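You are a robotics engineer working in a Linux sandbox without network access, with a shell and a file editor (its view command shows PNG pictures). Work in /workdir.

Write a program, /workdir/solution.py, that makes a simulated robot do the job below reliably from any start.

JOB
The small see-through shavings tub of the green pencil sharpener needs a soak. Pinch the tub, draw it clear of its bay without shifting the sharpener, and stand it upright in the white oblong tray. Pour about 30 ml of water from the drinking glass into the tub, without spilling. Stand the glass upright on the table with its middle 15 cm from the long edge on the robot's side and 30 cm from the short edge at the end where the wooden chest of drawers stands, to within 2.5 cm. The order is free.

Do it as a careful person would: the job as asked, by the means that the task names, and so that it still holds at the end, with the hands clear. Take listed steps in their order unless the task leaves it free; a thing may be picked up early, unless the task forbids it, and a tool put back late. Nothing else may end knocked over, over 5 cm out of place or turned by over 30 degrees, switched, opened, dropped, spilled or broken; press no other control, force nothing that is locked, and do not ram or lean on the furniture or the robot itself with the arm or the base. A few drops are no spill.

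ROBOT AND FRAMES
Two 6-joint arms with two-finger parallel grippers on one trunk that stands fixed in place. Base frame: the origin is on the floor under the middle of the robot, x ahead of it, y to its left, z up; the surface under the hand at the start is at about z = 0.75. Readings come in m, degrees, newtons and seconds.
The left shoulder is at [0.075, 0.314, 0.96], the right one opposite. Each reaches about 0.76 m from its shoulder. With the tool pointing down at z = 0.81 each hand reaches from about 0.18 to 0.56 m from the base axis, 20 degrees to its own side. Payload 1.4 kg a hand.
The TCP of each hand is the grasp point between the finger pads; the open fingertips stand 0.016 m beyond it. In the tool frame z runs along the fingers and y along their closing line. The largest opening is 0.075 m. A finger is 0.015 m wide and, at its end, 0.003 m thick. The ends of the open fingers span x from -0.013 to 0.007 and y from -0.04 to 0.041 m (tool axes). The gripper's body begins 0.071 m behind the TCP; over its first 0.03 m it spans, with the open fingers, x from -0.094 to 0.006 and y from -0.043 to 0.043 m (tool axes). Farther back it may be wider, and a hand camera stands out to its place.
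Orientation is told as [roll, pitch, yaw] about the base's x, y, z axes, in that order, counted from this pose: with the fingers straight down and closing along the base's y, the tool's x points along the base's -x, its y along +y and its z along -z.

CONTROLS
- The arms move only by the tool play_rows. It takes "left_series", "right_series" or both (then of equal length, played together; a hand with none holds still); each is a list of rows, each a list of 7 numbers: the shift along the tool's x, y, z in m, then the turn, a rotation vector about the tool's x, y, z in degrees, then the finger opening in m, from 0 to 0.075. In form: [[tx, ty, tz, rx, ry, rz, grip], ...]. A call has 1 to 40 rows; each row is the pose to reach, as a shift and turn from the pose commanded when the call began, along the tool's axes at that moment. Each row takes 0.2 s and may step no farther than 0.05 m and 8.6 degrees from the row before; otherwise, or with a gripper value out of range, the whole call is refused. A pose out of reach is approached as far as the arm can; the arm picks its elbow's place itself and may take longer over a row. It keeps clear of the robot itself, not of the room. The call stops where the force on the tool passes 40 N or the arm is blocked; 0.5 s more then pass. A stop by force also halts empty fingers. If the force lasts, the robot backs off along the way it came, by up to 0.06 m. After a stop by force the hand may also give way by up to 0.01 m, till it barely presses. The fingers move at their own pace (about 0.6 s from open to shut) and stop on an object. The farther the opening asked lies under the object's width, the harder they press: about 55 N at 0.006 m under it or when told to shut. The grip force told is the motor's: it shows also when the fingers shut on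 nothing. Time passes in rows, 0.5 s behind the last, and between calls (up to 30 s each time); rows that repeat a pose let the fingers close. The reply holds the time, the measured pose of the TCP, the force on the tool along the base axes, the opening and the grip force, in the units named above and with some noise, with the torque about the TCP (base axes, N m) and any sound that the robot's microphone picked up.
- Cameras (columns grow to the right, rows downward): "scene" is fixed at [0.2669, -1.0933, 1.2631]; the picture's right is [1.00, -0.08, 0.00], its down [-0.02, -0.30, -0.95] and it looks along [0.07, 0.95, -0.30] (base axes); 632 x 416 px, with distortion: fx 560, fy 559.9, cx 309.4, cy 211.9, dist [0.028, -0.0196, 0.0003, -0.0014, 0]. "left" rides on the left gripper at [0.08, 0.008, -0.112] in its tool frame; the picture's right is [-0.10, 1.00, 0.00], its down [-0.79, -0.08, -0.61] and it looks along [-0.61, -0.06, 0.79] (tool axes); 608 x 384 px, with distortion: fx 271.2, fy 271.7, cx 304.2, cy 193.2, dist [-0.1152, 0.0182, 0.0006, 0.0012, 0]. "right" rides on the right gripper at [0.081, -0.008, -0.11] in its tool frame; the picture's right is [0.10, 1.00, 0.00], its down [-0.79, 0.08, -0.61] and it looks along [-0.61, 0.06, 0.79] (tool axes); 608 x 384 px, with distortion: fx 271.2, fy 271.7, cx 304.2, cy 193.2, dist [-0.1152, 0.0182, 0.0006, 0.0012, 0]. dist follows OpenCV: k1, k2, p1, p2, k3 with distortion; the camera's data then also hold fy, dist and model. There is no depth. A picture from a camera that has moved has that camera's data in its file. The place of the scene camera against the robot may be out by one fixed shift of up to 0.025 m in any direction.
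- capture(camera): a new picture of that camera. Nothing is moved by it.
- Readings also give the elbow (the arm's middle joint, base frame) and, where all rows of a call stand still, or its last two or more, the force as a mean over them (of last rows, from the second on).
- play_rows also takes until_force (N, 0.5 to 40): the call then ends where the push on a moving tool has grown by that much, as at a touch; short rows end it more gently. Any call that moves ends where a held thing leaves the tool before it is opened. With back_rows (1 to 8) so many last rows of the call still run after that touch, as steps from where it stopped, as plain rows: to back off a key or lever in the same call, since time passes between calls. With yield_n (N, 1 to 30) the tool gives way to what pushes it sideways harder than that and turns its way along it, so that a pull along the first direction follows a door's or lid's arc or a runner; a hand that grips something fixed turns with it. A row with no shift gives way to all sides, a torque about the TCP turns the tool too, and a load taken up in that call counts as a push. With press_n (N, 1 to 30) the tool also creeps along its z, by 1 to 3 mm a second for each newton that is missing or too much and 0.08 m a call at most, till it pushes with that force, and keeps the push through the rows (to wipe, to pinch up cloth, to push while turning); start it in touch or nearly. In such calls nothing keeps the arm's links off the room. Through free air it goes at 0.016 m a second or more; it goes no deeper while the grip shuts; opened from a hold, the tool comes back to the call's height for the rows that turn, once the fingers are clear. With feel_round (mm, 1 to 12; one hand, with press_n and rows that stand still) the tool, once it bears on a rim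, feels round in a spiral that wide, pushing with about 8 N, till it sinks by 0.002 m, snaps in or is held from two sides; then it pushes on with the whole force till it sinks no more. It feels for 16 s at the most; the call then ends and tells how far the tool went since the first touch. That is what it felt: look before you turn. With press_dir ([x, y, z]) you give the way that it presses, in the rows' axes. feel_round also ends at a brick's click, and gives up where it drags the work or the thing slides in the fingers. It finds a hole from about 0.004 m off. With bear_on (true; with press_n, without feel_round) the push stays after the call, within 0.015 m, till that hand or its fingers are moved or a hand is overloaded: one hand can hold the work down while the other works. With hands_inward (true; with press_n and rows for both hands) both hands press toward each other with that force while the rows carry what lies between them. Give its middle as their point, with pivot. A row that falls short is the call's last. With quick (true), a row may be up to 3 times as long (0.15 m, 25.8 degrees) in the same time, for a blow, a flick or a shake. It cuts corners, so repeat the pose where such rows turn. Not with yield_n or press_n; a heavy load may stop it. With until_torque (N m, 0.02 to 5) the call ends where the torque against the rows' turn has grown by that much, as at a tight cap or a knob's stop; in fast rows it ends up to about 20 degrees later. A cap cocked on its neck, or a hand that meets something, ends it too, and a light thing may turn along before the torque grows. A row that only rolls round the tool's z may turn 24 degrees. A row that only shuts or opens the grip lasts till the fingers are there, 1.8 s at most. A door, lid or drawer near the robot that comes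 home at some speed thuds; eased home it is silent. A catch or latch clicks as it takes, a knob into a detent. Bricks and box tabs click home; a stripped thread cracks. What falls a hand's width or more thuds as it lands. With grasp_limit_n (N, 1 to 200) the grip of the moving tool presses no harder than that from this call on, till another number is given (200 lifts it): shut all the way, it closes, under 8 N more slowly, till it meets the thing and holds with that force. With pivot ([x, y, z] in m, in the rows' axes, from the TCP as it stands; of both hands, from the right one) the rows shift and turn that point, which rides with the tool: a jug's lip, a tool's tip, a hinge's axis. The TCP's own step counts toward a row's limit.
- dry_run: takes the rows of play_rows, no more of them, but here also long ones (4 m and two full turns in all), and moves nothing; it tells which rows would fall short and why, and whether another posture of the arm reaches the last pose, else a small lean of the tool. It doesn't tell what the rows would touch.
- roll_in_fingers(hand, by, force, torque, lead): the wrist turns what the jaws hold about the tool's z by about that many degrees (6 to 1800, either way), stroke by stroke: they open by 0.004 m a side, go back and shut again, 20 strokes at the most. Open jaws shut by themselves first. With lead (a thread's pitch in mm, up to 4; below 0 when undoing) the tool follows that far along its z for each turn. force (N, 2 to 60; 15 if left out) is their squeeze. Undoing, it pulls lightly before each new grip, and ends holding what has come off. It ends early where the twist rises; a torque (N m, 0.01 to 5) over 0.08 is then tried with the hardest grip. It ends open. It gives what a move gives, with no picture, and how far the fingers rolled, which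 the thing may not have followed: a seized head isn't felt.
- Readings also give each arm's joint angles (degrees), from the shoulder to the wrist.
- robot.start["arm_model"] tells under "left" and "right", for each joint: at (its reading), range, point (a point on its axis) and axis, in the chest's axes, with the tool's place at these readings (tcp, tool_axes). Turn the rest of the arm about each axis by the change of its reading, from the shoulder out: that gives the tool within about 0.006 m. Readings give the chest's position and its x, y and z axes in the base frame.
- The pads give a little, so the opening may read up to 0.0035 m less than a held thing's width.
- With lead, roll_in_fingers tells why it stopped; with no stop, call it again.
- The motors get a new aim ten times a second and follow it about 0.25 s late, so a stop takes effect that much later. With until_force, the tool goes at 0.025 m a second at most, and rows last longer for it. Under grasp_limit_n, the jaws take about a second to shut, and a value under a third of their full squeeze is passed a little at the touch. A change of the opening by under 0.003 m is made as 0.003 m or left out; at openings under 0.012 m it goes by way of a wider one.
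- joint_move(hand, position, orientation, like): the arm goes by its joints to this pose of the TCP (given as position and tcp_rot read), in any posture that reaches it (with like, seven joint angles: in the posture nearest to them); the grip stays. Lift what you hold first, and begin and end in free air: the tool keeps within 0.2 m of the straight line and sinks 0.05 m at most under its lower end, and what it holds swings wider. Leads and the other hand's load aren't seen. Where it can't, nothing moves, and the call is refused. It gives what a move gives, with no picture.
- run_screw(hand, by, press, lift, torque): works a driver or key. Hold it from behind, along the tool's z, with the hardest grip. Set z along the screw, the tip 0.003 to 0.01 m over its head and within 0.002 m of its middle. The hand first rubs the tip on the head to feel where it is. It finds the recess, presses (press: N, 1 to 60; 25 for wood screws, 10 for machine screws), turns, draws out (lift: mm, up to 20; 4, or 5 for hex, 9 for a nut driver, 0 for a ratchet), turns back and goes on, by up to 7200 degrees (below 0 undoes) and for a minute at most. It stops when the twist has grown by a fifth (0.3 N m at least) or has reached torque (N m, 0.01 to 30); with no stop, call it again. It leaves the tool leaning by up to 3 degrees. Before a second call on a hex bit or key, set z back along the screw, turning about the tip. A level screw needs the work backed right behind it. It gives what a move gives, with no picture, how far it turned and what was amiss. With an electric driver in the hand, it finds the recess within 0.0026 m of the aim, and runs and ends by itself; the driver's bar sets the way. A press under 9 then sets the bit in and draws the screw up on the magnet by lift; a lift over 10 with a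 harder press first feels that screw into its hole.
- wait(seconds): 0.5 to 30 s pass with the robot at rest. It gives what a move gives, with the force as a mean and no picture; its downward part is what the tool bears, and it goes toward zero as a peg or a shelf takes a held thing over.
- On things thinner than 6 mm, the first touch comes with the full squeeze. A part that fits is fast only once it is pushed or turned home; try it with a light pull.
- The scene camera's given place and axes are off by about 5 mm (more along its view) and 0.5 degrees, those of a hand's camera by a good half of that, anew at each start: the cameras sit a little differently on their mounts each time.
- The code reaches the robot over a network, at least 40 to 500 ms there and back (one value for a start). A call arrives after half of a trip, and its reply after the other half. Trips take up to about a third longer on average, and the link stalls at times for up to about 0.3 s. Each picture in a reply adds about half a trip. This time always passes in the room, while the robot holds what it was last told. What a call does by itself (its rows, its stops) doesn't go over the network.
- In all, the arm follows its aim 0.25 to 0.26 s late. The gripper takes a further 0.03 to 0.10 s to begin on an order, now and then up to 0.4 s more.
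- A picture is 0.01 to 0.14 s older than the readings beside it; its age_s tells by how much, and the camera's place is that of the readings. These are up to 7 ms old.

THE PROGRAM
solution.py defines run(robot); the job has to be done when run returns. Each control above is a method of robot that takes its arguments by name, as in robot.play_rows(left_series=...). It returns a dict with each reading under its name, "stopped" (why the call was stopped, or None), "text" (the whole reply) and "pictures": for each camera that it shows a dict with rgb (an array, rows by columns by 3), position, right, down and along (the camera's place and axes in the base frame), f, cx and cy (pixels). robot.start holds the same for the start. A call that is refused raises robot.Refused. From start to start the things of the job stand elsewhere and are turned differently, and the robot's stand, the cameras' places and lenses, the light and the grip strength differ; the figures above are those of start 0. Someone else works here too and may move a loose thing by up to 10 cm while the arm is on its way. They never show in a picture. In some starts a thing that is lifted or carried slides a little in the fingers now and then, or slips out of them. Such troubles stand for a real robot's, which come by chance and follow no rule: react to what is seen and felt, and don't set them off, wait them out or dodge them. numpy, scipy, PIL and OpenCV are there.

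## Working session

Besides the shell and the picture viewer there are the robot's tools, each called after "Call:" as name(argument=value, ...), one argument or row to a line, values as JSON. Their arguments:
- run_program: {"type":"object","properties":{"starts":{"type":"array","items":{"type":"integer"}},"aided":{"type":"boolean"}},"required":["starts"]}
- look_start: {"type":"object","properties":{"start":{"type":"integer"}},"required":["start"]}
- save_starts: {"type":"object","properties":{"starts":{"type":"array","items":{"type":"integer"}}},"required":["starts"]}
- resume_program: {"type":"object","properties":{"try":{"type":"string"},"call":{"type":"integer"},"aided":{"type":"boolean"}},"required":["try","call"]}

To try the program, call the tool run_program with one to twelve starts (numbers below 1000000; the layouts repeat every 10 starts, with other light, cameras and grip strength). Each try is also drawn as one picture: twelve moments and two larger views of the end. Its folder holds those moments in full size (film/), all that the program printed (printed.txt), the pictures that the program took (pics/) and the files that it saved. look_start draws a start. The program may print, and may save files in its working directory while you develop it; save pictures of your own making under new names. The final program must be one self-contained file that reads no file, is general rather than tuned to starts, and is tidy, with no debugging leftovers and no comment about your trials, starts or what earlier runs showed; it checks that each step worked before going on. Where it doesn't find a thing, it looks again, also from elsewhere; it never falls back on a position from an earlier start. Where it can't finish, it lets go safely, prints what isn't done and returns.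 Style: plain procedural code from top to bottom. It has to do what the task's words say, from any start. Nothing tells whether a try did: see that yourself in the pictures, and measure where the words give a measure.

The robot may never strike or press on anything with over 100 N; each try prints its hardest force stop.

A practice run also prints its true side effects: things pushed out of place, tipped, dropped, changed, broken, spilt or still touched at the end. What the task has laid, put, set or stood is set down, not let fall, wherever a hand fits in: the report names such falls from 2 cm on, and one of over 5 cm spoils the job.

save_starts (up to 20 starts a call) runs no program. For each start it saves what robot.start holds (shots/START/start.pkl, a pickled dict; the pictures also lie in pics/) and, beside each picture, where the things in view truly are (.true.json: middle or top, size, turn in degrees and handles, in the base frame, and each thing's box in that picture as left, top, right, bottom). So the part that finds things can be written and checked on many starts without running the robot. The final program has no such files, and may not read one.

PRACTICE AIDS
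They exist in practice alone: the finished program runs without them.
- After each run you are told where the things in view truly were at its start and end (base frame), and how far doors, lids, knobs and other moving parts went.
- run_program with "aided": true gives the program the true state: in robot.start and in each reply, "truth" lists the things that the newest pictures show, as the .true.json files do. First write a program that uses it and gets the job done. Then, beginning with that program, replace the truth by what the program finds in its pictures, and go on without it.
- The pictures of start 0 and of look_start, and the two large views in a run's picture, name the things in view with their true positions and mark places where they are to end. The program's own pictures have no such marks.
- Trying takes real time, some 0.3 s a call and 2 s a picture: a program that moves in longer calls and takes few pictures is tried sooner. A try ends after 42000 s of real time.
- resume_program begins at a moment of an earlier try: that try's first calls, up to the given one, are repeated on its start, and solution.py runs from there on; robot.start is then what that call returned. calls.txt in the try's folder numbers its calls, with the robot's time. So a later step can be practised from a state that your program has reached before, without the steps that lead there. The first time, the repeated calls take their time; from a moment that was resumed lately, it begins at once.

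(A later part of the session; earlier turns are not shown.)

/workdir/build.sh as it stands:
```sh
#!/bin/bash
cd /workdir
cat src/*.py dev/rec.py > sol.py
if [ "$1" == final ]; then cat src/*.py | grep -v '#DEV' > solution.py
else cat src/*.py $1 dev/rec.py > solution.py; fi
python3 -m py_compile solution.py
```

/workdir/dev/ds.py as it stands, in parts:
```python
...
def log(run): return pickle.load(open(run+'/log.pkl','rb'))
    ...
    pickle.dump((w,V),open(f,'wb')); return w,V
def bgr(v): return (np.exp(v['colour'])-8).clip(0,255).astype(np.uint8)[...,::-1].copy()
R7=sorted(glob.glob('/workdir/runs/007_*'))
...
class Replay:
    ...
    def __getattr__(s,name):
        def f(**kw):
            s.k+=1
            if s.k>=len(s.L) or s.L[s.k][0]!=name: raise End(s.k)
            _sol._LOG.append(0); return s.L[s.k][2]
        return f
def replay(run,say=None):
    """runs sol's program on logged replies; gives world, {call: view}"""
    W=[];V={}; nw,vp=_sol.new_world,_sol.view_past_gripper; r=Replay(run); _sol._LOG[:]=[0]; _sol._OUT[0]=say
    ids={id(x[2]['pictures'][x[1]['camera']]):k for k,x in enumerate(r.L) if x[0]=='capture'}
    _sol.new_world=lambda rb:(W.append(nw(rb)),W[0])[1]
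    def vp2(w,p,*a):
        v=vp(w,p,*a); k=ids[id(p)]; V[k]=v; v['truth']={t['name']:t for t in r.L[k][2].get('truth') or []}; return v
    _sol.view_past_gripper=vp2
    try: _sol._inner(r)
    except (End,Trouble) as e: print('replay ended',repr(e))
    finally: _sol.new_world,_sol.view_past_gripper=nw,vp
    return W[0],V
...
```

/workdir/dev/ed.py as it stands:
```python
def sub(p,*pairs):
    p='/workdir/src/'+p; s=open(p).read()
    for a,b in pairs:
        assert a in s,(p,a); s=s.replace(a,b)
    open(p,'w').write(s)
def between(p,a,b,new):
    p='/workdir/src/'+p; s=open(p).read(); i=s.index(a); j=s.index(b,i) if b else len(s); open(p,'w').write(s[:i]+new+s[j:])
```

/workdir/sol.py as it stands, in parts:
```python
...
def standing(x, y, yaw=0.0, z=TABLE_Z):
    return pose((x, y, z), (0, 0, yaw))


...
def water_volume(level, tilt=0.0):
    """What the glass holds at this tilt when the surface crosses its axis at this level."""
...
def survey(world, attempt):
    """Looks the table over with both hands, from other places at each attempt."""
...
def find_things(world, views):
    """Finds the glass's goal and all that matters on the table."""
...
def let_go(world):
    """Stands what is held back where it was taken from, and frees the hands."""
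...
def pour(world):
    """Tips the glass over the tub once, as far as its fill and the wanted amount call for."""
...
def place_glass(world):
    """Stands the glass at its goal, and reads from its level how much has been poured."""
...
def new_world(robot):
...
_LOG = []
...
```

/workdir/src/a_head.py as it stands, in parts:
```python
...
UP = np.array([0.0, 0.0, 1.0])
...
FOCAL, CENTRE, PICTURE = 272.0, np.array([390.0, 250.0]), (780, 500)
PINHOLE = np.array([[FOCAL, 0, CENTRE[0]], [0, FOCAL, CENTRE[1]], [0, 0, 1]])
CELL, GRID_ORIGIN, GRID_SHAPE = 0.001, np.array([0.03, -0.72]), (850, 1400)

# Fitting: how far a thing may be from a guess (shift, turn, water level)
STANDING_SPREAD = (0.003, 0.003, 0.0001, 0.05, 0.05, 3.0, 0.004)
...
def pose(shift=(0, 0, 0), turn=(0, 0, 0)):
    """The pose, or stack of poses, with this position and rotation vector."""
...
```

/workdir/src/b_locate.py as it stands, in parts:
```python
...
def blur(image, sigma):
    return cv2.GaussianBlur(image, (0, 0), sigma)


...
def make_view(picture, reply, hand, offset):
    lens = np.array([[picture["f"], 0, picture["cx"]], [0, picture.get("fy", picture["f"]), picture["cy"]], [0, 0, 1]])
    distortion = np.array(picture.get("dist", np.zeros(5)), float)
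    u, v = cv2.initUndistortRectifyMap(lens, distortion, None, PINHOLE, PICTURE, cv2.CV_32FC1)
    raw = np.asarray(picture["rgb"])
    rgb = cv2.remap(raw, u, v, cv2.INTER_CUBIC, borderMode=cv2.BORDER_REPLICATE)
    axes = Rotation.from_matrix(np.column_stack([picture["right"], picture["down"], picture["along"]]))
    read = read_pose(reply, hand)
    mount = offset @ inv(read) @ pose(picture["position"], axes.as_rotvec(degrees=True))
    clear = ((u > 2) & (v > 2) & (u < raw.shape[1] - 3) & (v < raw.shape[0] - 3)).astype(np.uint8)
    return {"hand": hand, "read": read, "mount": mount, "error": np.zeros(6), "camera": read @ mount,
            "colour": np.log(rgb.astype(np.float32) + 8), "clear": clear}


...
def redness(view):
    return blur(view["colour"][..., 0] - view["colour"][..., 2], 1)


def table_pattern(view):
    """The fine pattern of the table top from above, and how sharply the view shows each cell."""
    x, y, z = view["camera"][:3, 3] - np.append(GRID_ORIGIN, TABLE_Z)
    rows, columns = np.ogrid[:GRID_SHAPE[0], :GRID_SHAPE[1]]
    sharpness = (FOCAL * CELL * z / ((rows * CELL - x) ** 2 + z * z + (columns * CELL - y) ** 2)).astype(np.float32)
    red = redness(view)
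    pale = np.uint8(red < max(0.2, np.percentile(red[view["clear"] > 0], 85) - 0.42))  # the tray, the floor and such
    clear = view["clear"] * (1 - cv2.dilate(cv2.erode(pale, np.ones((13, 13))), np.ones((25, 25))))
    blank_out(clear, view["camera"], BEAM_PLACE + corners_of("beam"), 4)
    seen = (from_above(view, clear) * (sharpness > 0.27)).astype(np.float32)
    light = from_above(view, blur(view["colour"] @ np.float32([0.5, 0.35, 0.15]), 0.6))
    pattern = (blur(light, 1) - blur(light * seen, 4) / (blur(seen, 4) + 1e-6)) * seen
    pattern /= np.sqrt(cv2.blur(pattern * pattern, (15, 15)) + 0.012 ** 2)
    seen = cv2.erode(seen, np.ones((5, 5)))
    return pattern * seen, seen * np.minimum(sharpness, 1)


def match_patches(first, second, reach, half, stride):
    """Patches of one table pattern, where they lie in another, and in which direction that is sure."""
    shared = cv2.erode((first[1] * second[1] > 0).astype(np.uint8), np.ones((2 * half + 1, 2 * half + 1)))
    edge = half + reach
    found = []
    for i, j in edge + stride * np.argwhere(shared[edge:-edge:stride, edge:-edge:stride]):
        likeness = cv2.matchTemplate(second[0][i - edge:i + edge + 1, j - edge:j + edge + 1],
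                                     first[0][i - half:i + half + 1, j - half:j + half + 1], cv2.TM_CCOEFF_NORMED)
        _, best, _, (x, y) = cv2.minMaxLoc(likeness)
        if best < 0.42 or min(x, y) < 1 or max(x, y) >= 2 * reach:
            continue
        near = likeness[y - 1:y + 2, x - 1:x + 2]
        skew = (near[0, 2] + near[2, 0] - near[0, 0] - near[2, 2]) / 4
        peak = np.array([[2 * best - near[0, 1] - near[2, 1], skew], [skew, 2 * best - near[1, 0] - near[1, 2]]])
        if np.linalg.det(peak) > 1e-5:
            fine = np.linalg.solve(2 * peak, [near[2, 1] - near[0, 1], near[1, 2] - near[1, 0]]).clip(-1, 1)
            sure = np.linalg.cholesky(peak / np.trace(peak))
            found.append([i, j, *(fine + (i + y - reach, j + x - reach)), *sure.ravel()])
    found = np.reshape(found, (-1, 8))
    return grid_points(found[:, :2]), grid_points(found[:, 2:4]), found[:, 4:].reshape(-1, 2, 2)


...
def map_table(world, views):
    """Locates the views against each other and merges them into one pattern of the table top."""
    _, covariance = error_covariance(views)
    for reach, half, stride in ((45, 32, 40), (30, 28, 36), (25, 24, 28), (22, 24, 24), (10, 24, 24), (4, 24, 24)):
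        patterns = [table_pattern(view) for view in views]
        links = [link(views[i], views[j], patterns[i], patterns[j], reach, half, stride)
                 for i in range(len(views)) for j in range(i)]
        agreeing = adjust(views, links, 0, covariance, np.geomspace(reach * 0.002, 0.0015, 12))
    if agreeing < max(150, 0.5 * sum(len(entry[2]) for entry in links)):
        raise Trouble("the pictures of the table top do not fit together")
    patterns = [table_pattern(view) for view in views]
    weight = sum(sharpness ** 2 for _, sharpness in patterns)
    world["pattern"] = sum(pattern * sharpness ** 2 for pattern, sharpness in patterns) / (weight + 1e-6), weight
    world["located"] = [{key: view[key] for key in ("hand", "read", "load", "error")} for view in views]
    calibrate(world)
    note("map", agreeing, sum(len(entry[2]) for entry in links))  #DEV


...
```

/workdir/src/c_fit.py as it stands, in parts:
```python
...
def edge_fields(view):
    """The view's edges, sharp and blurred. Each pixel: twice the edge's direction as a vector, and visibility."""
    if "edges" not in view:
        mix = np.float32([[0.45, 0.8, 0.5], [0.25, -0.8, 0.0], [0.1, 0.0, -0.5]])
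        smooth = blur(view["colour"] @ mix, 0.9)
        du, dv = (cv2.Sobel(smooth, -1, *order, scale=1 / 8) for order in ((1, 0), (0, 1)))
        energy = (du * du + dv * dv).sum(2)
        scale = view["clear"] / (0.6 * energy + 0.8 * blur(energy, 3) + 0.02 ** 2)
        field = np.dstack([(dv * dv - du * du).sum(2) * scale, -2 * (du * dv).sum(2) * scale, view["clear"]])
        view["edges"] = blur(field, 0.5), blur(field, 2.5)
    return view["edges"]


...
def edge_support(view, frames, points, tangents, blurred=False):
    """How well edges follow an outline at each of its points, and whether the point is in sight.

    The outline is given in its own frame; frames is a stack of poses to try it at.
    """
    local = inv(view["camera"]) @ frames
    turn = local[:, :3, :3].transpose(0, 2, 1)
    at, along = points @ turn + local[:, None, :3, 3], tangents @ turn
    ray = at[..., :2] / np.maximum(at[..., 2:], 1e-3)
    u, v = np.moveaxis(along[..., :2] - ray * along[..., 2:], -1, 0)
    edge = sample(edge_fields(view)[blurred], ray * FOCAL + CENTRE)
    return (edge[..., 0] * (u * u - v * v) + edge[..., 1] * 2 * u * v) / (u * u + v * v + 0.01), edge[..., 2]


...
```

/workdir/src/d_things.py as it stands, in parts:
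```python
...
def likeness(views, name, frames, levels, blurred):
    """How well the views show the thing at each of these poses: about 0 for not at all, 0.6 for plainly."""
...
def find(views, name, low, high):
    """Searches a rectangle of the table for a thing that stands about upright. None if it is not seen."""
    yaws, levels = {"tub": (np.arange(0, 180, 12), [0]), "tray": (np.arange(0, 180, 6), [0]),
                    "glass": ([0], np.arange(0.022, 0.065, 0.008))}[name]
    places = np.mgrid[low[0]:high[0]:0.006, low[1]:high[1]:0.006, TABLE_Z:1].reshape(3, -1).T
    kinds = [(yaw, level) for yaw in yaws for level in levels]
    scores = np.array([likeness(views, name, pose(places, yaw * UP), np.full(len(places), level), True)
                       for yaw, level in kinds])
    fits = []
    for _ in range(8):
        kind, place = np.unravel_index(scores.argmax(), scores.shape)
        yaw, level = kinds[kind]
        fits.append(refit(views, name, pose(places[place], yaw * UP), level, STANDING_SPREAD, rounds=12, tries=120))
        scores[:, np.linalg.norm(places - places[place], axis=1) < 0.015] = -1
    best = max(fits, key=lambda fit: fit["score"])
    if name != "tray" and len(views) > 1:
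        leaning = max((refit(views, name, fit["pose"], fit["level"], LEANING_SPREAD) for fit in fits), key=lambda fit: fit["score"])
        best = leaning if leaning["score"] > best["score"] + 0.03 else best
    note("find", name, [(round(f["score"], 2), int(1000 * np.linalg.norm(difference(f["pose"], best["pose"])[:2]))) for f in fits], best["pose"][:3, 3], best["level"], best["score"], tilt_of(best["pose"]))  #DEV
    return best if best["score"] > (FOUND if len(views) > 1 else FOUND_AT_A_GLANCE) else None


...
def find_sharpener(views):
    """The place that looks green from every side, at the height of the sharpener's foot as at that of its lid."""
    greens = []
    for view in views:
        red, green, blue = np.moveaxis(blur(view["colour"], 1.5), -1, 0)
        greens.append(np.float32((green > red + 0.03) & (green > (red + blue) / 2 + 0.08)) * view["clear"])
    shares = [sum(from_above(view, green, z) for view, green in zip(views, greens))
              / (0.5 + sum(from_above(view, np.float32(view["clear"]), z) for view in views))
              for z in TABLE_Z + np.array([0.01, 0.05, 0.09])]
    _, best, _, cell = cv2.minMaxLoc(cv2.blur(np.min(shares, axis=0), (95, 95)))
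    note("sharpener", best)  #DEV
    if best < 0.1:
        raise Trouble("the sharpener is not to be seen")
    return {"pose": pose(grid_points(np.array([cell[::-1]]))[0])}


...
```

Call:
run_program(
  starts=[100,101,102,103,104,105,106,107,108,109],
  aided=true,
)

```text
start 100: the program ran to its end; ended at 242 s after 94 calls; force stops 0; side effects: none; picture: runs/025_start100/film.png
truly, at the start (base frame, m): shavings tub middle [0.46, 0.256, 0.77], turned -5.0 degrees; palette top [0.366, 0.006, 0.754], turned 1.0 degrees; brush water glass middle [0.456, -0.266, 0.793], turned -18.0 degrees; front table edge top [0.4, -0.3, 0.75], turned -90.0 degrees; palette tray middle [0.366, 0.006, 0.758], turned 1.0 degrees; electric pencil sharpener middle [0.62, 0.25, 0.816], turned -90.0 degrees; electric pencil sharpener cord middle [0.701, 0.305, 0.791]
truly, at the end (base frame, m): shavings tub middle [0.365, -0.002, 0.774], turned 1.0 degrees; palette top [0.366, 0.006, 0.754], turned 1.0 degrees; brush water glass middle [0.427, 0.157, 0.793], turned -42.0 degrees; front table edge top [0.4, -0.3, 0.75], turned -90.0 degrees
truly, parts that move: wire clip turns from 0 (shut) to 48 (open) degrees: 0.3 at the start, 0.3 to 0.3 on the way, 0.3 at the end
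Done, with 29 ml in the tub.
resurvey [('tub', 0.5, 1, 2.5), ('tray', 0.87, 0, 0.0), ('glass', 0.48, 0, 0.0)] [True, True, True] 25.8

start 101: the program ran to its end; ended at 371 s after 153 calls; force stops 0; side effects: none; picture: runs/025_start101/film.png
truly, at the start (base frame, m): shavings tub middle [0.512, 0.259, 0.77], turned 44.0 degrees; palette top [0.452, -0.111, 0.754], turned -34.0 degrees; brush water glass middle [0.491, -0.364, 0.793], turned -53.0 degrees; front table edge top [0.45, -0.35, 0.75], turned -90.0 degrees; palette tray middle [0.452, -0.111, 0.758], turned -34.0 degrees
truly, at the end (base frame, m): shavings tub middle [0.43, -0.102, 0.774], turned -18.0 degrees; palette top [0.452, -0.111, 0.754], turned -34.0 degrees; brush water glass middle [0.478, 0.108, 0.793], turned -58.0 degrees; front table edge top [0.45, -0.35, 0.75], turned -90.0 degrees
truly, parts that move: wire clip turns from 0 (shut) to 48 (open) degrees: 0.3 at the start, 0.3 to 0.4 on the way, 0.4 at the end
Trouble: too little water has come out.
Done, with 31 ml in the tub.
resurvey [('tub', 0.41, 2, 0.5), ('tray', 0.89, 0, 0.0), ('glass', 0.5, 0, 0.0)] [True, True, True] 29.1

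start 102: the program ran to its end; ended at 386 s after 153 calls; force stops 0; side effects: none; picture: runs/025_start102/film.png
truly, at the start (base frame, m): shavings tub middle [0.339, 0.271, 0.77], turned -41.0 degrees; palette top [0.28, 0.03, 0.754], turned -90.0 degrees; brush water glass middle [0.199, -0.134, 0.793], turned 42.0 degrees; front table edge top [0.25, -0.25, 0.75], turned -90.0 degrees; electric pencil sharpener middle [0.47, 0.3, 0.816], turned -90.0 degrees; marker middle [0.523, -0.221, 0.759], turned -82.0 degrees; drawing middle [0.55, -0.25, 0.754], its own corners [[0.445, -0.101, 0.754], [0.445, -0.398, 0.754], [0.655, -0.399, 0.754], [0.655, -0.102, 0.754]], 100% lying open; clipboard middle [0.553, -0.249, 0.756], turned -90.0 degrees; wire clip middle [0.554, -0.398, 0.757], turned to 0.3 degrees (shut 0.0, open 48.0); palette tray middle [0.28, 0.03, 0.758], turned -90.0 degrees; electric pencil sharpener cord middle [0.551, 0.355, 0.791]; flowered tablecloth middle [0.591, -0.245, 0.75], its own corners [[0.388, 0.157, 0.751], [0.388, -0.642, 0.751], [0.798, -0.644, 0.751], [0.798, 0.155, 0.751]], 100% lying open; marker cap middle [0.492, -0.532, 0.757], turned -141.0 degrees; electric pencil sharpener plug middle [0.599, 0.38, 0.771], turned -90.0 degrees; 2B drawing pencil middle [0.516, 0.066, 0.754], turned -105.0 degrees; HB drawing pencil middle [0.514, 0.039, 0.754], turned -103.0 degrees
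truly, at the end (base frame, m): shavings tub middle [0.28, 0.038, 0.774], turned 180.0 degrees; palette top [0.28, 0.03, 0.754], turned -90.0 degrees; brush water glass middle [0.276, 0.212, 0.793], turned 56.0 degrees; front table edge top [0.25, -0.25, 0.75], turned -90.0 degrees; marker cap middle [0.492, -0.532, 0.757], turned -141.0 degrees; electric pencil sharpener middle [0.47, 0.3, 0.816], turned -90.0 degrees; felt pen cap middle [0.421, -0.698, 0.76], turned 89.0 degrees; felt pen cap middle [0.44, -0.701, 0.76], turned 91.0 degrees; felt pen cap middle [0.462, -0.7, 0.76], turned 89.0 degrees; felt pen cap middle [0.483, -0.697, 0.76], turned 90.0 degrees; wire clip middle [0.554, -0.398, 0.757], turned to 0.3 degrees (shut 0.0, open 48.0); felt pen middle [0.419, -0.755, 0.76], turned 89.0 degrees; felt pen cap middle [0.503, -0.696, 0.76], turned 91.0 degrees; felt pen middle [0.441, -0.759, 0.76], turned 91.0 degrees; felt pen cap middle [0.525, -0.7, 0.76], turned 90.0 degrees; felt pen middle [0.461, -0.757, 0.76], turned 89.0 degrees
truly, parts that move: wire clip turns from 0 (shut) to 48 (open) degrees: 0.3 at the start, 0.3 to 0.3 on the way, 0.3 at the end
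Trouble: too little water has come out.
Done, with 26 ml in the tub.
resurvey [('tub', 0.46, 0, 2.7), ('tray', 0.88, 0, 0.0), ('glass', 0.51, 0, 0.0)] [True, True, True] 24.8

start 103: the program ran to its end; ended at 235 s after 100 calls; force stops 0; side effects: none; picture: runs/025_start103/film.png
truly, at the start (base frame, m): shavings tub middle [0.37, 0.195, 0.77], turned -64.0 degrees; palette top [0.278, 0.025, 0.754], turned -84.0 degrees; brush water glass middle [0.315, -0.155, 0.793], turned -157.0 degrees; front table edge top [0.3, -0.25, 0.75], turned -90.0 degrees; palette tray middle [0.278, 0.025, 0.758], turned -84.0 degrees; electric pencil sharpener middle [0.52, 0.3, 0.816], turned -90.0 degrees; HB drawing pencil middle [0.564, 0.039, 0.754], turned -103.0 degrees; electric pencil sharpener cord middle [0.601, 0.355, 0.791]; 2B drawing pencil middle [0.566, 0.066, 0.754], turned -105.0 degrees; marker middle [0.573, -0.221, 0.759], turned -82.0 degrees; electric pencil sharpener plug middle [0.649, 0.38, 0.771], turned -90.0 degrees; ruler middle [0.62, 0.118, 0.753], turned 1.0 degrees
truly, at the end (base frame, m): shavings tub middle [0.277, 0.031, 0.774], turned -175.0 degrees; palette top [0.278, 0.025, 0.754], turned -84.0 degrees; brush water glass middle [0.325, 0.212, 0.793], turned -6.0 degrees; front table edge top [0.3, -0.25, 0.75], turned -90.0 degrees; electric pencil sharpener middle [0.52, 0.3, 0.816], turned -90.0 degrees; felt pen cap middle [0.471, -0.698, 0.76], turned 89.0 degrees; felt pen cap middle [0.49, -0.701, 0.76], turned 91.0 degrees; felt pen cap middle [0.512, -0.7, 0.76], turned 89.0 degrees; felt pen cap middle [0.533, -0.697, 0.76], turned 90.0 degrees; electric pencil sharpener cord middle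 [0.601, 0.355, 0.791]; felt pen middle [0.469, -0.755, 0.76], turned 89.0 degrees; felt pen cap middle [0.553, -0.696, 0.76], turned 91.0 degrees; wire clip middle [0.604, -0.398, 0.757], turned to 0.3 degrees (shut 0.0, open 48.0); felt pen middle [0.491, -0.759, 0.76], turned 91.0 degrees
truly, parts that move: wire clip turns from 0 (shut) to 48 (open) degrees: 0.3 at the start, 0.3 to 0.3 on the way, 0.3 at the end
Done, with 27 ml in the tub.
resurvey [('tub', 0.47, 1, 2.2), ('tray', 0.91, 0, 0.0), ('glass', 0.51, 0, 0.0)] [True, True, True] 24.4

start 104: the program ran to its end; ended at 241 s after 95 calls; force stops 0; side effects: none; picture: runs/025_start104/film.png
truly, at the start (base frame, m): shavings tub middle [0.524, 0.264, 0.77], turned 170.0 degrees; palette top [0.416, -0.072, 0.754], turned 57.0 degrees; brush water glass middle [0.471, -0.346, 0.793], turned -86.0 degrees; front table edge top [0.45, -0.35, 0.75], turned -90.0 degrees; palette tray middle [0.416, -0.072, 0.758], turned 57.0 degrees
truly, at the end (base frame, m): shavings tub middle [0.422, -0.077, 0.774], turned 58.0 degrees; palette top [0.416, -0.072, 0.754], turned 57.0 degrees; brush water glass middle [0.475, 0.11, 0.793], turned -110.0 degrees; front table edge top [0.45, -0.35, 0.75], turned -90.0 degrees
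truly, parts that move: wire clip turns from 0 (shut) to 48 (open) degrees: 0.3 at the start, 0.3 to 0.3 on the way, 0.3 at the end
Done, with 29 ml in the tub.
resurvey [('tub', 0.42, 0, 1.5), ('tray', 0.84, 2, 0.0), ('glass', 0.5, 0, 0.0)] [True, True, True] 27.7

start 105: the program did not end by itself; ended at 56 s after 24 calls; force stops 0; side effects: none; picture: runs/025_start105/film.png
truly, at the start (base frame, m): shavings tub middle [0.388, 0.326, 0.77], turned -108.0 degrees; palette top [0.275, 0.076, 0.754], turned 172.0 degrees; brush water glass middle [0.374, -0.233, 0.793], turned 3.0 degrees; front table edge top [0.3, -0.25, 0.75], turned -90.0 degrees; palette tray middle [0.275, 0.076, 0.758], turned 172.0 degrees; electric pencil sharpener middle [0.52, 0.3, 0.816], turned -90.0 degrees; electric pencil sharpener cord middle [0.601, 0.355, 0.791]; HB drawing pencil middle [0.564, 0.039, 0.754], turned -103.0 degrees; 2B drawing pencil middle [0.566, 0.066, 0.754], turned -105.0 degrees; marker middle [0.573, -0.221, 0.759], turned -82.0 degrees; electric pencil sharpener plug middle [0.649, 0.38, 0.771], turned -90.0 degrees; ruler middle [0.62, 0.118, 0.753], turned 1.0 degrees
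truly, at the end (base frame, m): shavings tub middle [0.388, 0.326, 0.77], turned -108.0 degrees; palette top [0.275, 0.076, 0.754], turned 172.0 degrees; brush water glass middle [0.374, -0.233, 0.793], turned 3.0 degrees; front table edge top [0.3, -0.25, 0.75], turned -90.0 degrees; felt pen cap middle [0.471, -0.698, 0.76], turned 89.0 degrees; marker cap middle [0.542, -0.532, 0.757], turned -141.0 degrees; felt pen cap middle [0.49, -0.701, 0.76], turned 91.0 degrees; electric pencil sharpener middle [0.52, 0.3, 0.816], turned -90.0 degrees; felt pen cap middle [0.512, -0.7, 0.76], turned 89.0 degrees; felt pen middle [0.469, -0.755, 0.76], turned 89.0 degrees; felt pen cap middle [0.533, -0.697, 0.76], turned 90.0 degrees; felt pen middle [0.491, -0.759, 0.76], turned 91.0 degrees; felt pen cap middle [0.553, -0.696, 0.76], turned 91.0 degrees; electric pencil sharpener cord middle [0.601, 0.355, 0.791]; wire clip middle [0.604, -0.398, 0.757], turned to 0.3 degrees (shut 0.0, open 48.0); felt pen middle [0.511, -0.757, 0.76], turned 89.0 degrees
truly, parts that move: wire clip turns from 0 (shut) to 48 (open) degrees: 0.3 at the start, 0.3 to 0.3 on the way, 0.3 at the end

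start 106: the program ran to its end; ended at 497 s after 179 calls; force stops 0; side effects: none; picture: runs/025_start106/film.png
truly, at the start (base frame, m): shavings tub middle [0.477, 0.238, 0.77], turned -129.0 degrees; palette top [0.406, -0.127, 0.754], turned -79.0 degrees; brush water glass middle [0.43, -0.313, 0.793], turned 32.0 degrees; front table edge top [0.4, -0.4, 0.75], turned -90.0 degrees; palette tray middle [0.406, -0.127, 0.758], turned -79.0 degrees
truly, at the end (base frame, m): shavings tub middle [0.408, -0.113, 0.774], turned -168.0 degrees; palette top [0.409, -0.129, 0.754], turned -78.0 degrees; brush water glass middle [0.425, 0.06, 0.793], turned 96.0 degrees; front table edge top [0.4, -0.4, 0.75], turned -90.0 degrees
truly, parts that move: wire clip turns from 0 (shut) to 48 (open) degrees: 0.3 at the start, 0.3 to 0.3 on the way, 0.3 at the end
Trouble: the right arm was stopped (stopped in row 12 (right hand): the held thing left the tool; the commanded pose is now the measured one).
Trouble: too little water has come out.
Done, with 26 ml in the tub.
resurvey [('tub', 0.51, 1, 2.4), ('tray', 0.91, 0, 0.0), ('glass', 0.52, 0, 0.0)] [True, True, True] 23.0

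start 107: the program ran to its end; ended at 281 s after 101 calls; force stops 0; side effects: none; picture: runs/025_start107/film.png
truly, at the start (base frame, m): shavings tub middle [0.515, 0.395, 0.77], turned -108.0 degrees; palette top [0.33, -0.026, 0.754], turned -54.0 degrees; brush water glass middle [0.276, -0.24, 0.793], turned -68.0 degrees; front table edge top [0.35, -0.3, 0.75], turned -90.0 degrees; palette tray middle [0.33, -0.026, 0.758], turned -54.0 degrees; HB drawing pencil middle [0.614, -0.011, 0.754], turned -103.0 degrees; 2B drawing pencil middle [0.616, 0.015, 0.754], turned -105.0 degrees; electric pencil sharpener middle [0.57, 0.25, 0.816], turned -90.0 degrees
truly, at the end (base frame, m): shavings tub middle [0.329, -0.02, 0.774], turned -145.0 degrees; palette top [0.33, -0.026, 0.754], turned -54.0 degrees; brush water glass middle [0.376, 0.161, 0.793], turned -85.0 degrees; front table edge top [0.35, -0.3, 0.75], turned -90.0 degrees; marker cap middle [0.592, -0.582, 0.757], turned -141.0 degrees; felt pen cap middle [0.52, -0.748, 0.76], turned 89.0 degrees; electric pencil sharpener middle [0.57, 0.25, 0.816], turned -90.0 degrees
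truly, parts that move: wire clip turns from 0 (shut) to 48 (open) degrees: 0.3 at the start, 0.3 to 0.4 on the way, 0.4 at the end
Done, with 30 ml in the tub.
resurvey [('tub', 0.45, 3, 1.4), ('tray', 0.9, 0, 0.0), ('glass', 0.5, 1, 0.0)] [True, True, True] 27.8

start 108: the program ran to its end; ended at 233 s after 99 calls; force stops 0; side effects: none; picture: runs/025_start108/film.png
truly, at the start (base frame, m): shavings tub middle [0.445, 0.233, 0.77], turned -56.0 degrees; palette top [0.428, -0.1, 0.754], turned -9.0 degrees; brush water glass middle [0.443, -0.315, 0.793], turned -119.0 degrees; front table edge top [0.45, -0.35, 0.75], turned -90.0 degrees; palette tray middle [0.428, -0.1, 0.758], turned -9.0 degrees
truly, at the end (base frame, m): shavings tub middle [0.416, -0.1, 0.774], turned -99.0 degrees; palette top [0.428, -0.1, 0.754], turned -9.0 degrees; brush water glass middle [0.477, 0.109, 0.793], turned -150.0 degrees; front table edge top [0.45, -0.35, 0.75], turned -90.0 degrees
truly, parts that move: wire clip turns from 0 (shut) to 48 (open) degrees: 0.3 at the start, 0.3 to 0.3 on the way, 0.3 at the end
Done, with 30 ml in the tub.
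resurvey [('tub', 0.48, 4, 0.3), ('tray', 0.86, 2, 0.0), ('glass', 0.54, 1, 0.0)] [True, True, True] 26.8

start 109: the program ran to its end; ended at 234 s after 99 calls; force stops 0; side effects: none; picture: runs/025_start109/film.png
truly, at the start (base frame, m): shavings tub middle [0.368, 0.125, 0.77], turned 4.0 degrees; palette top [0.207, -0.161, 0.754], turned 1.0 degrees; brush water glass middle [0.295, -0.316, 0.793], turned -139.0 degrees; front table edge top [0.25, -0.35, 0.75], turned -90.0 degrees; electric pencil sharpener middle [0.47, 0.2, 0.816], turned -90.0 degrees; palette tray middle [0.207, -0.161, 0.758], turned 1.0 degrees; electric pencil sharpener cord middle [0.551, 0.255, 0.791]; 2B drawing pencil middle [0.516, -0.035, 0.754], turned -105.0 degrees; HB drawing pencil middle [0.514, -0.061, 0.754], turned -103.0 degrees; ruler middle [0.57, 0.018, 0.753], turned 1.0 degrees; electric pencil sharpener plug middle [0.599, 0.28, 0.771], turned -90.0 degrees; marker middle [0.523, -0.321, 0.759], turned -82.0 degrees
truly, at the end (base frame, m): shavings tub middle [0.229, -0.154, 0.774], turned -149.0 degrees; palette top [0.207, -0.161, 0.754], turned 1.0 degrees; brush water glass middle [0.278, 0.109, 0.793], turned -144.0 degrees; front table edge top [0.25, -0.35, 0.75], turned -90.0 degrees; marker cap middle [0.492, -0.632, 0.757], turned -141.0 degrees; wire clip middle [0.554, -0.498, 0.757], turned to 0.3 degrees (shut 0.0, open 48.0); marker middle [0.523, -0.321, 0.759], turned -82.0 degrees; drawing middle [0.55, -0.35, 0.754], its own corners [[0.445, -0.202, 0.754], [0.445, -0.499, 0.754], [0.655, -0.499, 0.754], [0.655, -0.202, 0.754]], 100% lying open; electric pencil sharpener middle [0.47, 0.2, 0.816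], turned -90.0 degrees; clipboard middle [0.553, -0.35, 0.756], turned -90.0 degrees; palette tray middle [0.207, -0.161, 0.758], turned 1.0 degrees; felt pen cap middle [0.42, -0.798, 0.76], turned 89.0 degrees; electric pencil sharpener cord middle [0.551, 0.255, 0.791]; felt pen cap middle [0.44, -0.801, 0.76], turned 91.0 degrees; felt pen cap middle [0.462, -0.8, 0.76], turned 89.0 degrees; flowered tablecloth middle [0.591, -0.345, 0.75], its own corners [[0.388, 0.057, 0.751], [0.388, -0.742, 0.751], [0.798, -0.745, 0.751], [0.798, 0.055, 0.751]], 100% lying open
truly, parts that move: wire clip turns from 0 (shut) to 48 (open) degrees: 0.3 at the start, 0.3 to 0.3 on the way, 0.3 at the end
Done, with 34 ml in the tub.
resurvey [('tub', 0.4, 3, 0.9), ('tray', 0.65, 1, 0.0), ('glass', 0.52, 1, 0.0)] [True, True, True] 30.4
```

```bash
cd /workdir; ls -la runs/025_start105; cat runs/025_start105/printed.txt; tail -8 runs/025_start105/say.txt | cut -c1-250; tail -3 runs/025_start105/calls.txt; dmesg 2>/dev/null | tail -5; cat /sys/fs/cgroup/memory.events /sys/fs/cgroup/memory.peak /sys/fs/cgroup/memory.max 2>/dev/null; free -m; grep -E '\] (pour|TROUBLE|cpu)' runs/025_*/say.txt | cut -c14-150
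```

```text
total 1364
drwxr-xr-x  4 agent agent    4096 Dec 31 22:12 .
drwxr-xr-x 77 agent agent    4096 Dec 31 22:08 ..
-rw-r--r--  1 agent agent     449 Jan  1  1970 calls.txt
drwxr-xr-x  2 agent agent    4096 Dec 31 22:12 film
-rw-r--r--  1 agent agent 1305770 Jan  1  1970 film.png
drwxr-xr-x  2 agent agent    4096 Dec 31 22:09 pics
-rw-r--r--  1 agent agent       0 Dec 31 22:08 printed.txt
-rw-r--r--  1 agent agent    1427 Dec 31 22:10 say.txt
-rw-r--r--  1 agent agent   61459 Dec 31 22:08 solution.py
[22] move right 15 51.1 [ 2.3  1.3 -0.1  0.1 -0.1  0. ] [3.5, 2.0, 1.3] 0.075
[24] move right 19 56.0 [-0.2 -0.9 -0.6 -0.1 -0.  -0.1] [0.9, 1.7, -2.3] 0.075
[24] map 1027 1034
[24] edge [ -0.188 179.644] [0.655] 0.1484
[24] edge [ 0.511 90.164] [0.682] 0.3364
[24] sharpener 0.5405
[24] goal [0.34  0.212] sharpener [0.003 0.001]
[24] find tray [(0.86, 0), (0.58, 23), (0.58, 13), (0.48, 36), (0.45, 45), (0.41, 142), (0.44, 55), (0.29, 644)] [0.289 0.076 0.75 ] 0.0001 0.8567 0.0047
22 51.1 s play_rows
23 51.3 s capture
24 56.0 s play_rows
               total        used        free      shared  buff/cache   available
Mem:            3984         342        3387          13         476        3641
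Swap:              0           0           0
t100/say.txt:[58] pour 1.31 (150, 0, 0.02) V 137.6512 ready 38.8583 steepest 63.7323 now 38.8869 true 39
t100/say.txt:[69] poured 28.915
t100/say.txt:[94] cpu 87.8296
t101/say.txt:[61] pour 1.33 (130, 0, 0.02) V 134.5799 ready 39.6251 steepest 64.433 now 39.4649 true 38
t101/say.txt:[74] poured 24.5493
t101/say.txt:[75] TROUBLE too little water has come out
t101/say.txt:[117] pour 1.27 (220, 0, 0.02) V 110.9908 ready 44.9397 steepest 60.2858 now 44.6584 true 45
t101/say.txt:[128] poured 30.7215
t101/say.txt:[153] cpu 123.4401
t102/say.txt:[62] pour 1.54 (190, 0, 0.02) V 139.9235 ready 38.2785 steepest 63.2223 now 38.2418 true 37
t102/say.txt:[74] poured 22.2414
t102/say.txt:[75] TROUBLE too little water has come out
t102/say.txt:[117] pour 1.33 (190, 0, 0.02) V 118.4503 ready 43.349 steepest 59.7434 now 43.2777 true 42
t102/say.txt:[128] poured 26.3091
t102/say.txt:[153] cpu 131.8361
t103/say.txt:[64] pour 1.77 (50, 0, 0.02) V 117.1831 ready 43.6218 steepest 68.6983 now 43.6719 true 43
t103/say.txt:[75] poured 26.6142
t103/say.txt:[100] cpu 89.8777
t104/say.txt:[59] pour 1.25 (140, 0, 0.02) V 123.2895 ready 42.2831 steepest 67.1376 now 42.1386 true 42
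t104/say.txt:[70] poured 29.0386
t104/say.txt:[95] cpu 84.9179
t106/say.txt:[55] TROUBLE the right arm was stopped (stopped in row 12 (right hand): the held thing left the tool; the commanded pose is 
t106/say.txt:[99] pour 1.36 (150, 0, 0.02) V 103.6837 ready 46.4881 steepest 72.4262 now 46.2894 true 45
t106/say.txt:[110] poured 24.8563
t106/say.txt:[111] TROUBLE too little water has come out
t106/say.txt:[154] poured 25.853
t106/say.txt:[179] cpu 159.6116
t107/say.txt:[64] pour 1.24 (200, 0, 0.02) V 136.7884 ready 39.0757 steepest 63.9277 now 39.2243 true 39
t107/say.txt:[76] poured 30.4209
t107/say.txt:[101] cpu 85.7504
t108/say.txt:[63] pour 1.34 (130, 0, 0.02) V 116.9872 ready 43.6638 steepest 68.7496 now 43.6719 true 43
t108/say.txt:[74] poured 29.9974
t108/say.txt:[99] cpu 84.7355
t109/say.txt:[63] pour 10.28 (130, 20, 0.04) V 103.4309 ready 46.5419 steepest 72.5 now 46.3942 true 47
t109/say.txt:[74] poured 33.8751
t109/say.txt:[99] cpu 88.4031
```

```bash
cd /workdir/dev; python3 - <<'EOF'
from ed import *
sub('b_locate.py',
('''            "colour": np.log(rgb.astype(np.float32) + 8), "clear": clear}
''','''            "rgb": rgb, "clear": clear}


def log_colour(view):
    return np.log(view["rgb"].astype(np.float32) + 8)
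'''),
('blur(view["colour"][..., 0] - view["colour"][..., 2], 1)','blur(log_colour(view) @ np.float32([1, 0, -1]), 1)'),
('blur(view["colour"] @ np.float32','blur(log_colour(view) @ np.float32'),
('    return pattern * seen, seen * np.minimum(sharpness, 1)','    return np.int8((30 * pattern * seen).round().clip(-127, 127)), np.uint8(100 * seen * np.minimum(sharpness, 1))'),
('how sharply the view shows each cell."""','how sharply the view shows each cell (0 to 100)."""'),
('cv2.erode((first[1] * second[1] > 0).astype(np.uint8), ','cv2.erode(np.uint8((first[1] > 0) & (second[1] > 0)), '),
('''cv2.matchTemplate(second[0][i - edge:i + edge + 1, j - edge:j + edge + 1],
                                     first[0][i - half:i + half + 1, j - half:j + half + 1], cv2.TM_CCOEFF_NORMED)''',
'''cv2.matchTemplate(np.float32(second[0][i - edge:i + edge + 1, j - edge:j + edge + 1]),
                                     np.float32(first[0][i - half:i + half + 1, j - half:j + half + 1]), cv2.TM_CCOEFF_NORMED)'''),
('''    weight = sum(sharpness ** 2 for _, sharpness in patterns)
    world["pattern"] = sum(pattern * sharpness ** 2 for''','''    weight = sum(np.float32(sharpness) ** 2 for _, sharpness in patterns)
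    world["pattern"] = sum(pattern * np.float32(sharpness) ** 2 for'''),
)
sub('c_fit.py',
('blur(view["colour"] @ mix, 0.9)','blur(log_colour(view) @ mix, 0.9)'),
('''        view["edges"] = blur(field, 0.5), blur(field, 2.5)''','''        view["edges"] = [np.int16(EDGE_SCALE * blur(field, sigma)) for sigma in (0.5, 2.5)]'''),
('ray * FOCAL + CENTRE)\n','ray * FOCAL + CENTRE) / EDGE_SCALE\n'))
sub('a_head.py',('''CELL, GRID_ORIGIN, GRID_SHAPE = 0.001, np.array([0.03, -0.72]), (850, 1400)
''','''CELL, GRID_ORIGIN, GRID_SHAPE = 0.001, np.array([0.03, -0.72]), (850, 1400)
EDGE_SCALE = 10000  # edge strengths are kept as whole numbers, to save memory
'''))
sub('d_things.py',
('blur(view["colour"], 1.5)','blur(log_colour(view), 1.5)'),
('''    scores = np.array([likeness(views, name, pose(places, yaw * UP), np.full(len(places), level), True)
                       for yaw, level in kinds])''','''    batches = np.array_split(places, len(places) // 800 + 1)
    scores = np.block([[likeness(views, name, pose(batch, yaw * UP), np.full(len(batch), level), True) for batch in batches]
                       for yaw, level in kinds])'''))
s=open('ds.py').read()
s=s.replace("(np.exp(v['colour'])-8).clip(0,255).astype(np.uint8)[...,::-1].copy()","v['rgb'][...,::-1].copy()").replace("_sol._LOG.append(0)","_sol._LOG.append(s.L[s.k])").replace("_sol._LOG[:]=[0]","_sol._LOG[:]=[r.L[0]]")
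open('ds.py','w').write(s)
EOF
cd ..; ./build.sh; cd dev; python3 t23.py ../runs/025_start104
```

```text
import anon 43020 kB peak 93024 kB cpu 0.5
ds anon 43752 kB peak 93756 kB cpu 0.5
new_world  anon 70264 kB peak 120332 kB cpu 0.5
camera_offset  anon 127140 kB peak 190476 kB cpu 0.9
camera_offset  anon 134768 kB peak 198620 kB cpu 1.3
map_table  anon 154048 kB peak 236832 kB cpu 6.5
table_edge  anon 249048 kB peak 309284 kB cpu 7.5
table_edge  anon 249048 kB peak 309284 kB cpu 7.8
find_sharpener  anon 249048 kB peak 309284 kB cpu 8.3
find tray anon 249132 kB peak 309368 kB cpu 14.7
find glass anon 249132 kB peak 309368 kB cpu 28.3
find tub anon 249132 kB peak 309368 kB cpu 33.2
best_grasp tub anon 249132 kB peak 309368 kB cpu 33.6
best_grasp glass anon 249716 kB peak 310144 kB cpu 37.1
Done, with 29 ml in the tub.
end anon 231828 kB peak 317320 kB cpu 43.6
```

```bash
cd /workdir; cat > dev/p18.py <<'EOF'

def probe(robot):
    world = new_world(robot); la = look_again
    globals()["look_again"] = lambda w, v, n, **k: True if n == "tub" else la(w, v, n, **k)
    for attempt in range(4):
        try:
            find_things(world, survey(world, attempt))
            if "full" not in world:
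                first = water_volume(world["things"]["glass"]["level"])
                world["things"]["tub"]["pose"] = standing(world["goal"][0, 3] - 0.15 - 0.04, -0.06 + world["things"]["tray"]["pose"][1, 3] / 2, 0, .754)
                pour(world)
            place_glass(world); break
        except Trouble as t:
            print(t)
            if "too little" in str(t): break
            let_go(world)
    find_things(world, survey(world, 0))
    print("full %.1f (survey %.1f) poured %.1f (survey %.1f)" % (world["full"], first, world["poured"], first - water_volume(world["things"]["glass"]["level"])))
EOF
./build.sh dev/p18.py
```

```text
(no output)
```

Call:
run_program(
  starts=[111,114,118,121,124,128,131,134,138],
  aided=true,
)

```text
start 111: the program ran to its end; ended at 203 s after 79 calls; force stops 0; side effects: spilled 26 ml or g; something was spilt; picture: runs/026_start111/film.png
truly, at the start (base frame, m): shavings tub middle [0.512, 0.259, 0.77], turned 44.0 degrees; palette top [0.452, -0.111, 0.754], turned -34.0 degrees; brush water glass middle [0.491, -0.364, 0.793], turned -54.0 degrees; front table edge top [0.45, -0.35, 0.75], turned -90.0 degrees; palette tray middle [0.452, -0.111, 0.758], turned -34.0 degrees
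truly, at the end (base frame, m): shavings tub middle [0.512, 0.259, 0.77], turned 44.0 degrees; palette top [0.452, -0.111, 0.754], turned -34.0 degrees; brush water glass middle [0.476, 0.109, 0.793], turned 51.0 degrees; front table edge top [0.45, -0.35, 0.75], turned -90.0 degrees
truly, parts that move: wire clip turns from 0 (shut) to 48 (open) degrees: 0.3 at the start, 0.3 to 0.3 on the way, 0.3 at the end
full 140.5 (survey 141.2) poured 27.7 (survey 27.7)

start 114: the program ran to its end; ended at 196 s after 77 calls; force stops 0; side effects: spilled 29 ml or g; something was spilt; picture: runs/026_start114/film.png
truly, at the start (base frame, m): shavings tub middle [0.524, 0.264, 0.77], turned 170.0 degrees; palette top [0.416, -0.072, 0.754], turned 57.0 degrees; brush water glass middle [0.471, -0.346, 0.793], turned -86.0 degrees; front table edge top [0.45, -0.35, 0.75], turned -90.0 degrees; palette tray middle [0.416, -0.072, 0.758], turned 57.0 degrees
truly, at the end (base frame, m): shavings tub middle [0.524, 0.264, 0.77], turned 170.0 degrees; palette top [0.416, -0.072, 0.754], turned 57.0 degrees; brush water glass middle [0.478, 0.11, 0.793], turned 29.0 degrees; front table edge top [0.45, -0.35, 0.75], turned -90.0 degrees
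truly, parts that move: wire clip turns from 0 (shut) to 48 (open) degrees: 0.3 at the start, 0.3 to 0.3 on the way, 0.3 at the end
full 107.3 (survey 108.0) poured 30.3 (survey 28.6)

start 118: the program ran to its end; ended at 192 s after 76 calls; force stops 0; side effects: spilled 28 ml or g; something was spilt; picture: runs/026_start118/film.png
truly, at the start (base frame, m): shavings tub middle [0.445, 0.233, 0.77], turned -56.0 degrees; palette top [0.428, -0.1, 0.754], turned -9.0 degrees; brush water glass middle [0.443, -0.315, 0.793], turned -119.0 degrees; front table edge top [0.45, -0.35, 0.75], turned -90.0 degrees; palette tray middle [0.428, -0.1, 0.758], turned -9.0 degrees
truly, at the end (base frame, m): shavings tub middle [0.445, 0.233, 0.77], turned -56.0 degrees; palette top [0.428, -0.1, 0.754], turned -9.0 degrees; brush water glass middle [0.474, 0.108, 0.793], turned -140.0 degrees; front table edge top [0.45, -0.35, 0.75], turned -90.0 degrees
truly, parts that move: wire clip turns from 0 (shut) to 48 (open) degrees: 0.3 at the start, 0.3 to 0.3 on the way, 0.3 at the end
full 104.1 (survey 105.9) poured 28.6 (survey 27.1)

start 121: the program ran to its end; ended at 203 s after 78 calls; force stops 0; side effects: spilled 26 ml or g; something was spilt; picture: runs/026_start121/film.png
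truly, at the start (base frame, m): shavings tub middle [0.512, 0.259, 0.77], turned 44.0 degrees; palette top [0.452, -0.111, 0.754], turned -34.0 degrees; brush water glass middle [0.491, -0.364, 0.793], turned -54.0 degrees; front table edge top [0.45, -0.35, 0.75], turned -90.0 degrees; palette tray middle [0.452, -0.111, 0.758], turned -34.0 degrees
truly, at the end (base frame, m): shavings tub middle [0.512, 0.259, 0.77], turned 44.0 degrees; palette top [0.452, -0.111, 0.754], turned -34.0 degrees; brush water glass middle [0.474, 0.11, 0.793], turned 57.0 degrees; front table edge top [0.45, -0.35, 0.75], turned -90.0 degrees
truly, parts that move: wire clip turns from 0 (shut) to 48 (open) degrees: 0.3 at the start, 0.3 to 0.3 on the way, 0.3 at the end
full 124.2 (survey 126.9) poured 27.5 (survey 27.8)

start 124: the program ran to its end; ended at 195 s after 77 calls; force stops 0; side effects: spilled 28 ml or g; something was spilt; picture: runs/026_start124/film.png
truly, at the start (base frame, m): shavings tub middle [0.524, 0.264, 0.77], turned 170.0 degrees; palette top [0.416, -0.072, 0.754], turned 57.0 degrees; brush water glass middle [0.471, -0.346, 0.793], turned -86.0 degrees; front table edge top [0.45, -0.35, 0.75], turned -90.0 degrees; palette tray middle [0.416, -0.072, 0.758], turned 57.0 degrees
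truly, at the end (base frame, m): shavings tub middle [0.524, 0.264, 0.77], turned 170.0 degrees; palette top [0.416, -0.072, 0.754], turned 57.0 degrees; brush water glass middle [0.474, 0.11, 0.793], turned 29.0 degrees; front table edge top [0.45, -0.35, 0.75], turned -90.0 degrees
truly, parts that move: wire clip turns from 0 (shut) to 48 (open) degrees: 0.3 at the start, 0.3 to 0.3 on the way, 0.3 at the end
full 117.2 (survey 120.1) poured 28.7 (survey 29.9)

start 128: the program ran to its end; ended at 188 s after 77 calls; force stops 0; side effects: spilled 30 ml or g; something was spilt; picture: runs/026_start128/film.png
truly, at the start (base frame, m): shavings tub middle [0.445, 0.233, 0.77], turned -56.0 degrees; palette top [0.428, -0.1, 0.754], turned -9.0 degrees; brush water glass middle [0.443, -0.315, 0.793], turned -119.0 degrees; front table edge top [0.45, -0.35, 0.75], turned -90.0 degrees; palette tray middle [0.428, -0.1, 0.758], turned -9.0 degrees
truly, at the end (base frame, m): shavings tub middle [0.445, 0.233, 0.77], turned -56.0 degrees; palette top [0.428, -0.1, 0.754], turned -9.0 degrees; brush water glass middle [0.473, 0.106, 0.793], turned -142.0 degrees; front table edge top [0.45, -0.35, 0.75], turned -90.0 degrees
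truly, parts that move: wire clip turns from 0 (shut) to 48 (open) degrees: 0.3 at the start, 0.3 to 0.3 on the way, 0.3 at the end
full 110.3 (survey 111.0) poured 29.6 (survey 26.5)

start 131: the program ran to its end; ended at 204 s after 77 calls; force stops 0; side effects: spilled 28 ml or g; something was spilt; picture: runs/026_start131/film.png
truly, at the start (base frame, m): shavings tub middle [0.512, 0.259, 0.77], turned 44.0 degrees; palette top [0.452, -0.111, 0.754], turned -34.0 degrees; brush water glass middle [0.491, -0.364, 0.793], turned -53.0 degrees; front table edge top [0.45, -0.35, 0.75], turned -90.0 degrees; palette tray middle [0.452, -0.111, 0.758], turned -34.0 degrees
truly, at the end (base frame, m): shavings tub middle [0.512, 0.259, 0.77], turned 44.0 degrees; palette top [0.452, -0.111, 0.754], turned -34.0 degrees; brush water glass middle [0.476, 0.109, 0.793], turned 52.0 degrees; front table edge top [0.45, -0.35, 0.75], turned -90.0 degrees
truly, parts that move: wire clip turns from 0 (shut) to 48 (open) degrees: 0.3 at the start, 0.3 to 0.3 on the way, 0.3 at the end
full 127.9 (survey 130.4) poured 28.3 (survey 28.9)

start 134: the program ran to its end; ended at 198 s after 78 calls; force stops 0; side effects: spilled 24 ml or g; something was spilt; picture: runs/026_start134/film.png
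truly, at the start (base frame, m): shavings tub middle [0.524, 0.264, 0.77], turned 170.0 degrees; palette top [0.416, -0.072, 0.754], turned 57.0 degrees; brush water glass middle [0.471, -0.346, 0.793], turned -86.0 degrees; front table edge top [0.45, -0.35, 0.75], turned -90.0 degrees; palette tray middle [0.416, -0.072, 0.758], turned 57.0 degrees
truly, at the end (base frame, m): shavings tub middle [0.524, 0.264, 0.77], turned 170.0 degrees; palette top [0.416, -0.072, 0.754], turned 57.0 degrees; brush water glass middle [0.476, 0.106, 0.793], turned 33.0 degrees; front table edge top [0.45, -0.35, 0.75], turned -90.0 degrees
truly, parts that move: wire clip turns from 0 (shut) to 48 (open) degrees: 0.3 at the start, 0.3 to 0.3 on the way, 0.3 at the end
full 126.9 (survey 127.6) poured 25.2 (survey 24.3)

start 138: the program ran to its end; ended at 198 s after 78 calls; force stops 0; side effects: spilled 28 ml or g; something was spilt; picture: runs/026_start138/film.png
truly, at the start (base frame, m): shavings tub middle [0.445, 0.233, 0.77], turned -56.0 degrees; palette top [0.428, -0.1, 0.754], turned -9.0 degrees; brush water glass middle [0.443, -0.315, 0.793], turned -119.0 degrees; front table edge top [0.45, -0.35, 0.75], turned -90.0 degrees; palette tray middle [0.428, -0.1, 0.758], turned -9.0 degrees
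truly, at the end (base frame, m): shavings tub middle [0.417, 0.289, 0.77], turned -55.0 degrees; palette top [0.428, -0.1, 0.754], turned -9.0 degrees; brush water glass middle [0.475, 0.109, 0.793], turned -105.0 degrees; front table edge top [0.45, -0.35, 0.75], turned -90.0 degrees
truly, parts that move: wire clip turns from 0 (shut) to 48 (open) degrees: 0.3 at the start, 0.3 to 0.3 on the way, 0.3 at the end
full 130.8 (survey 132.7) poured 28.1 (survey 27.5)
```

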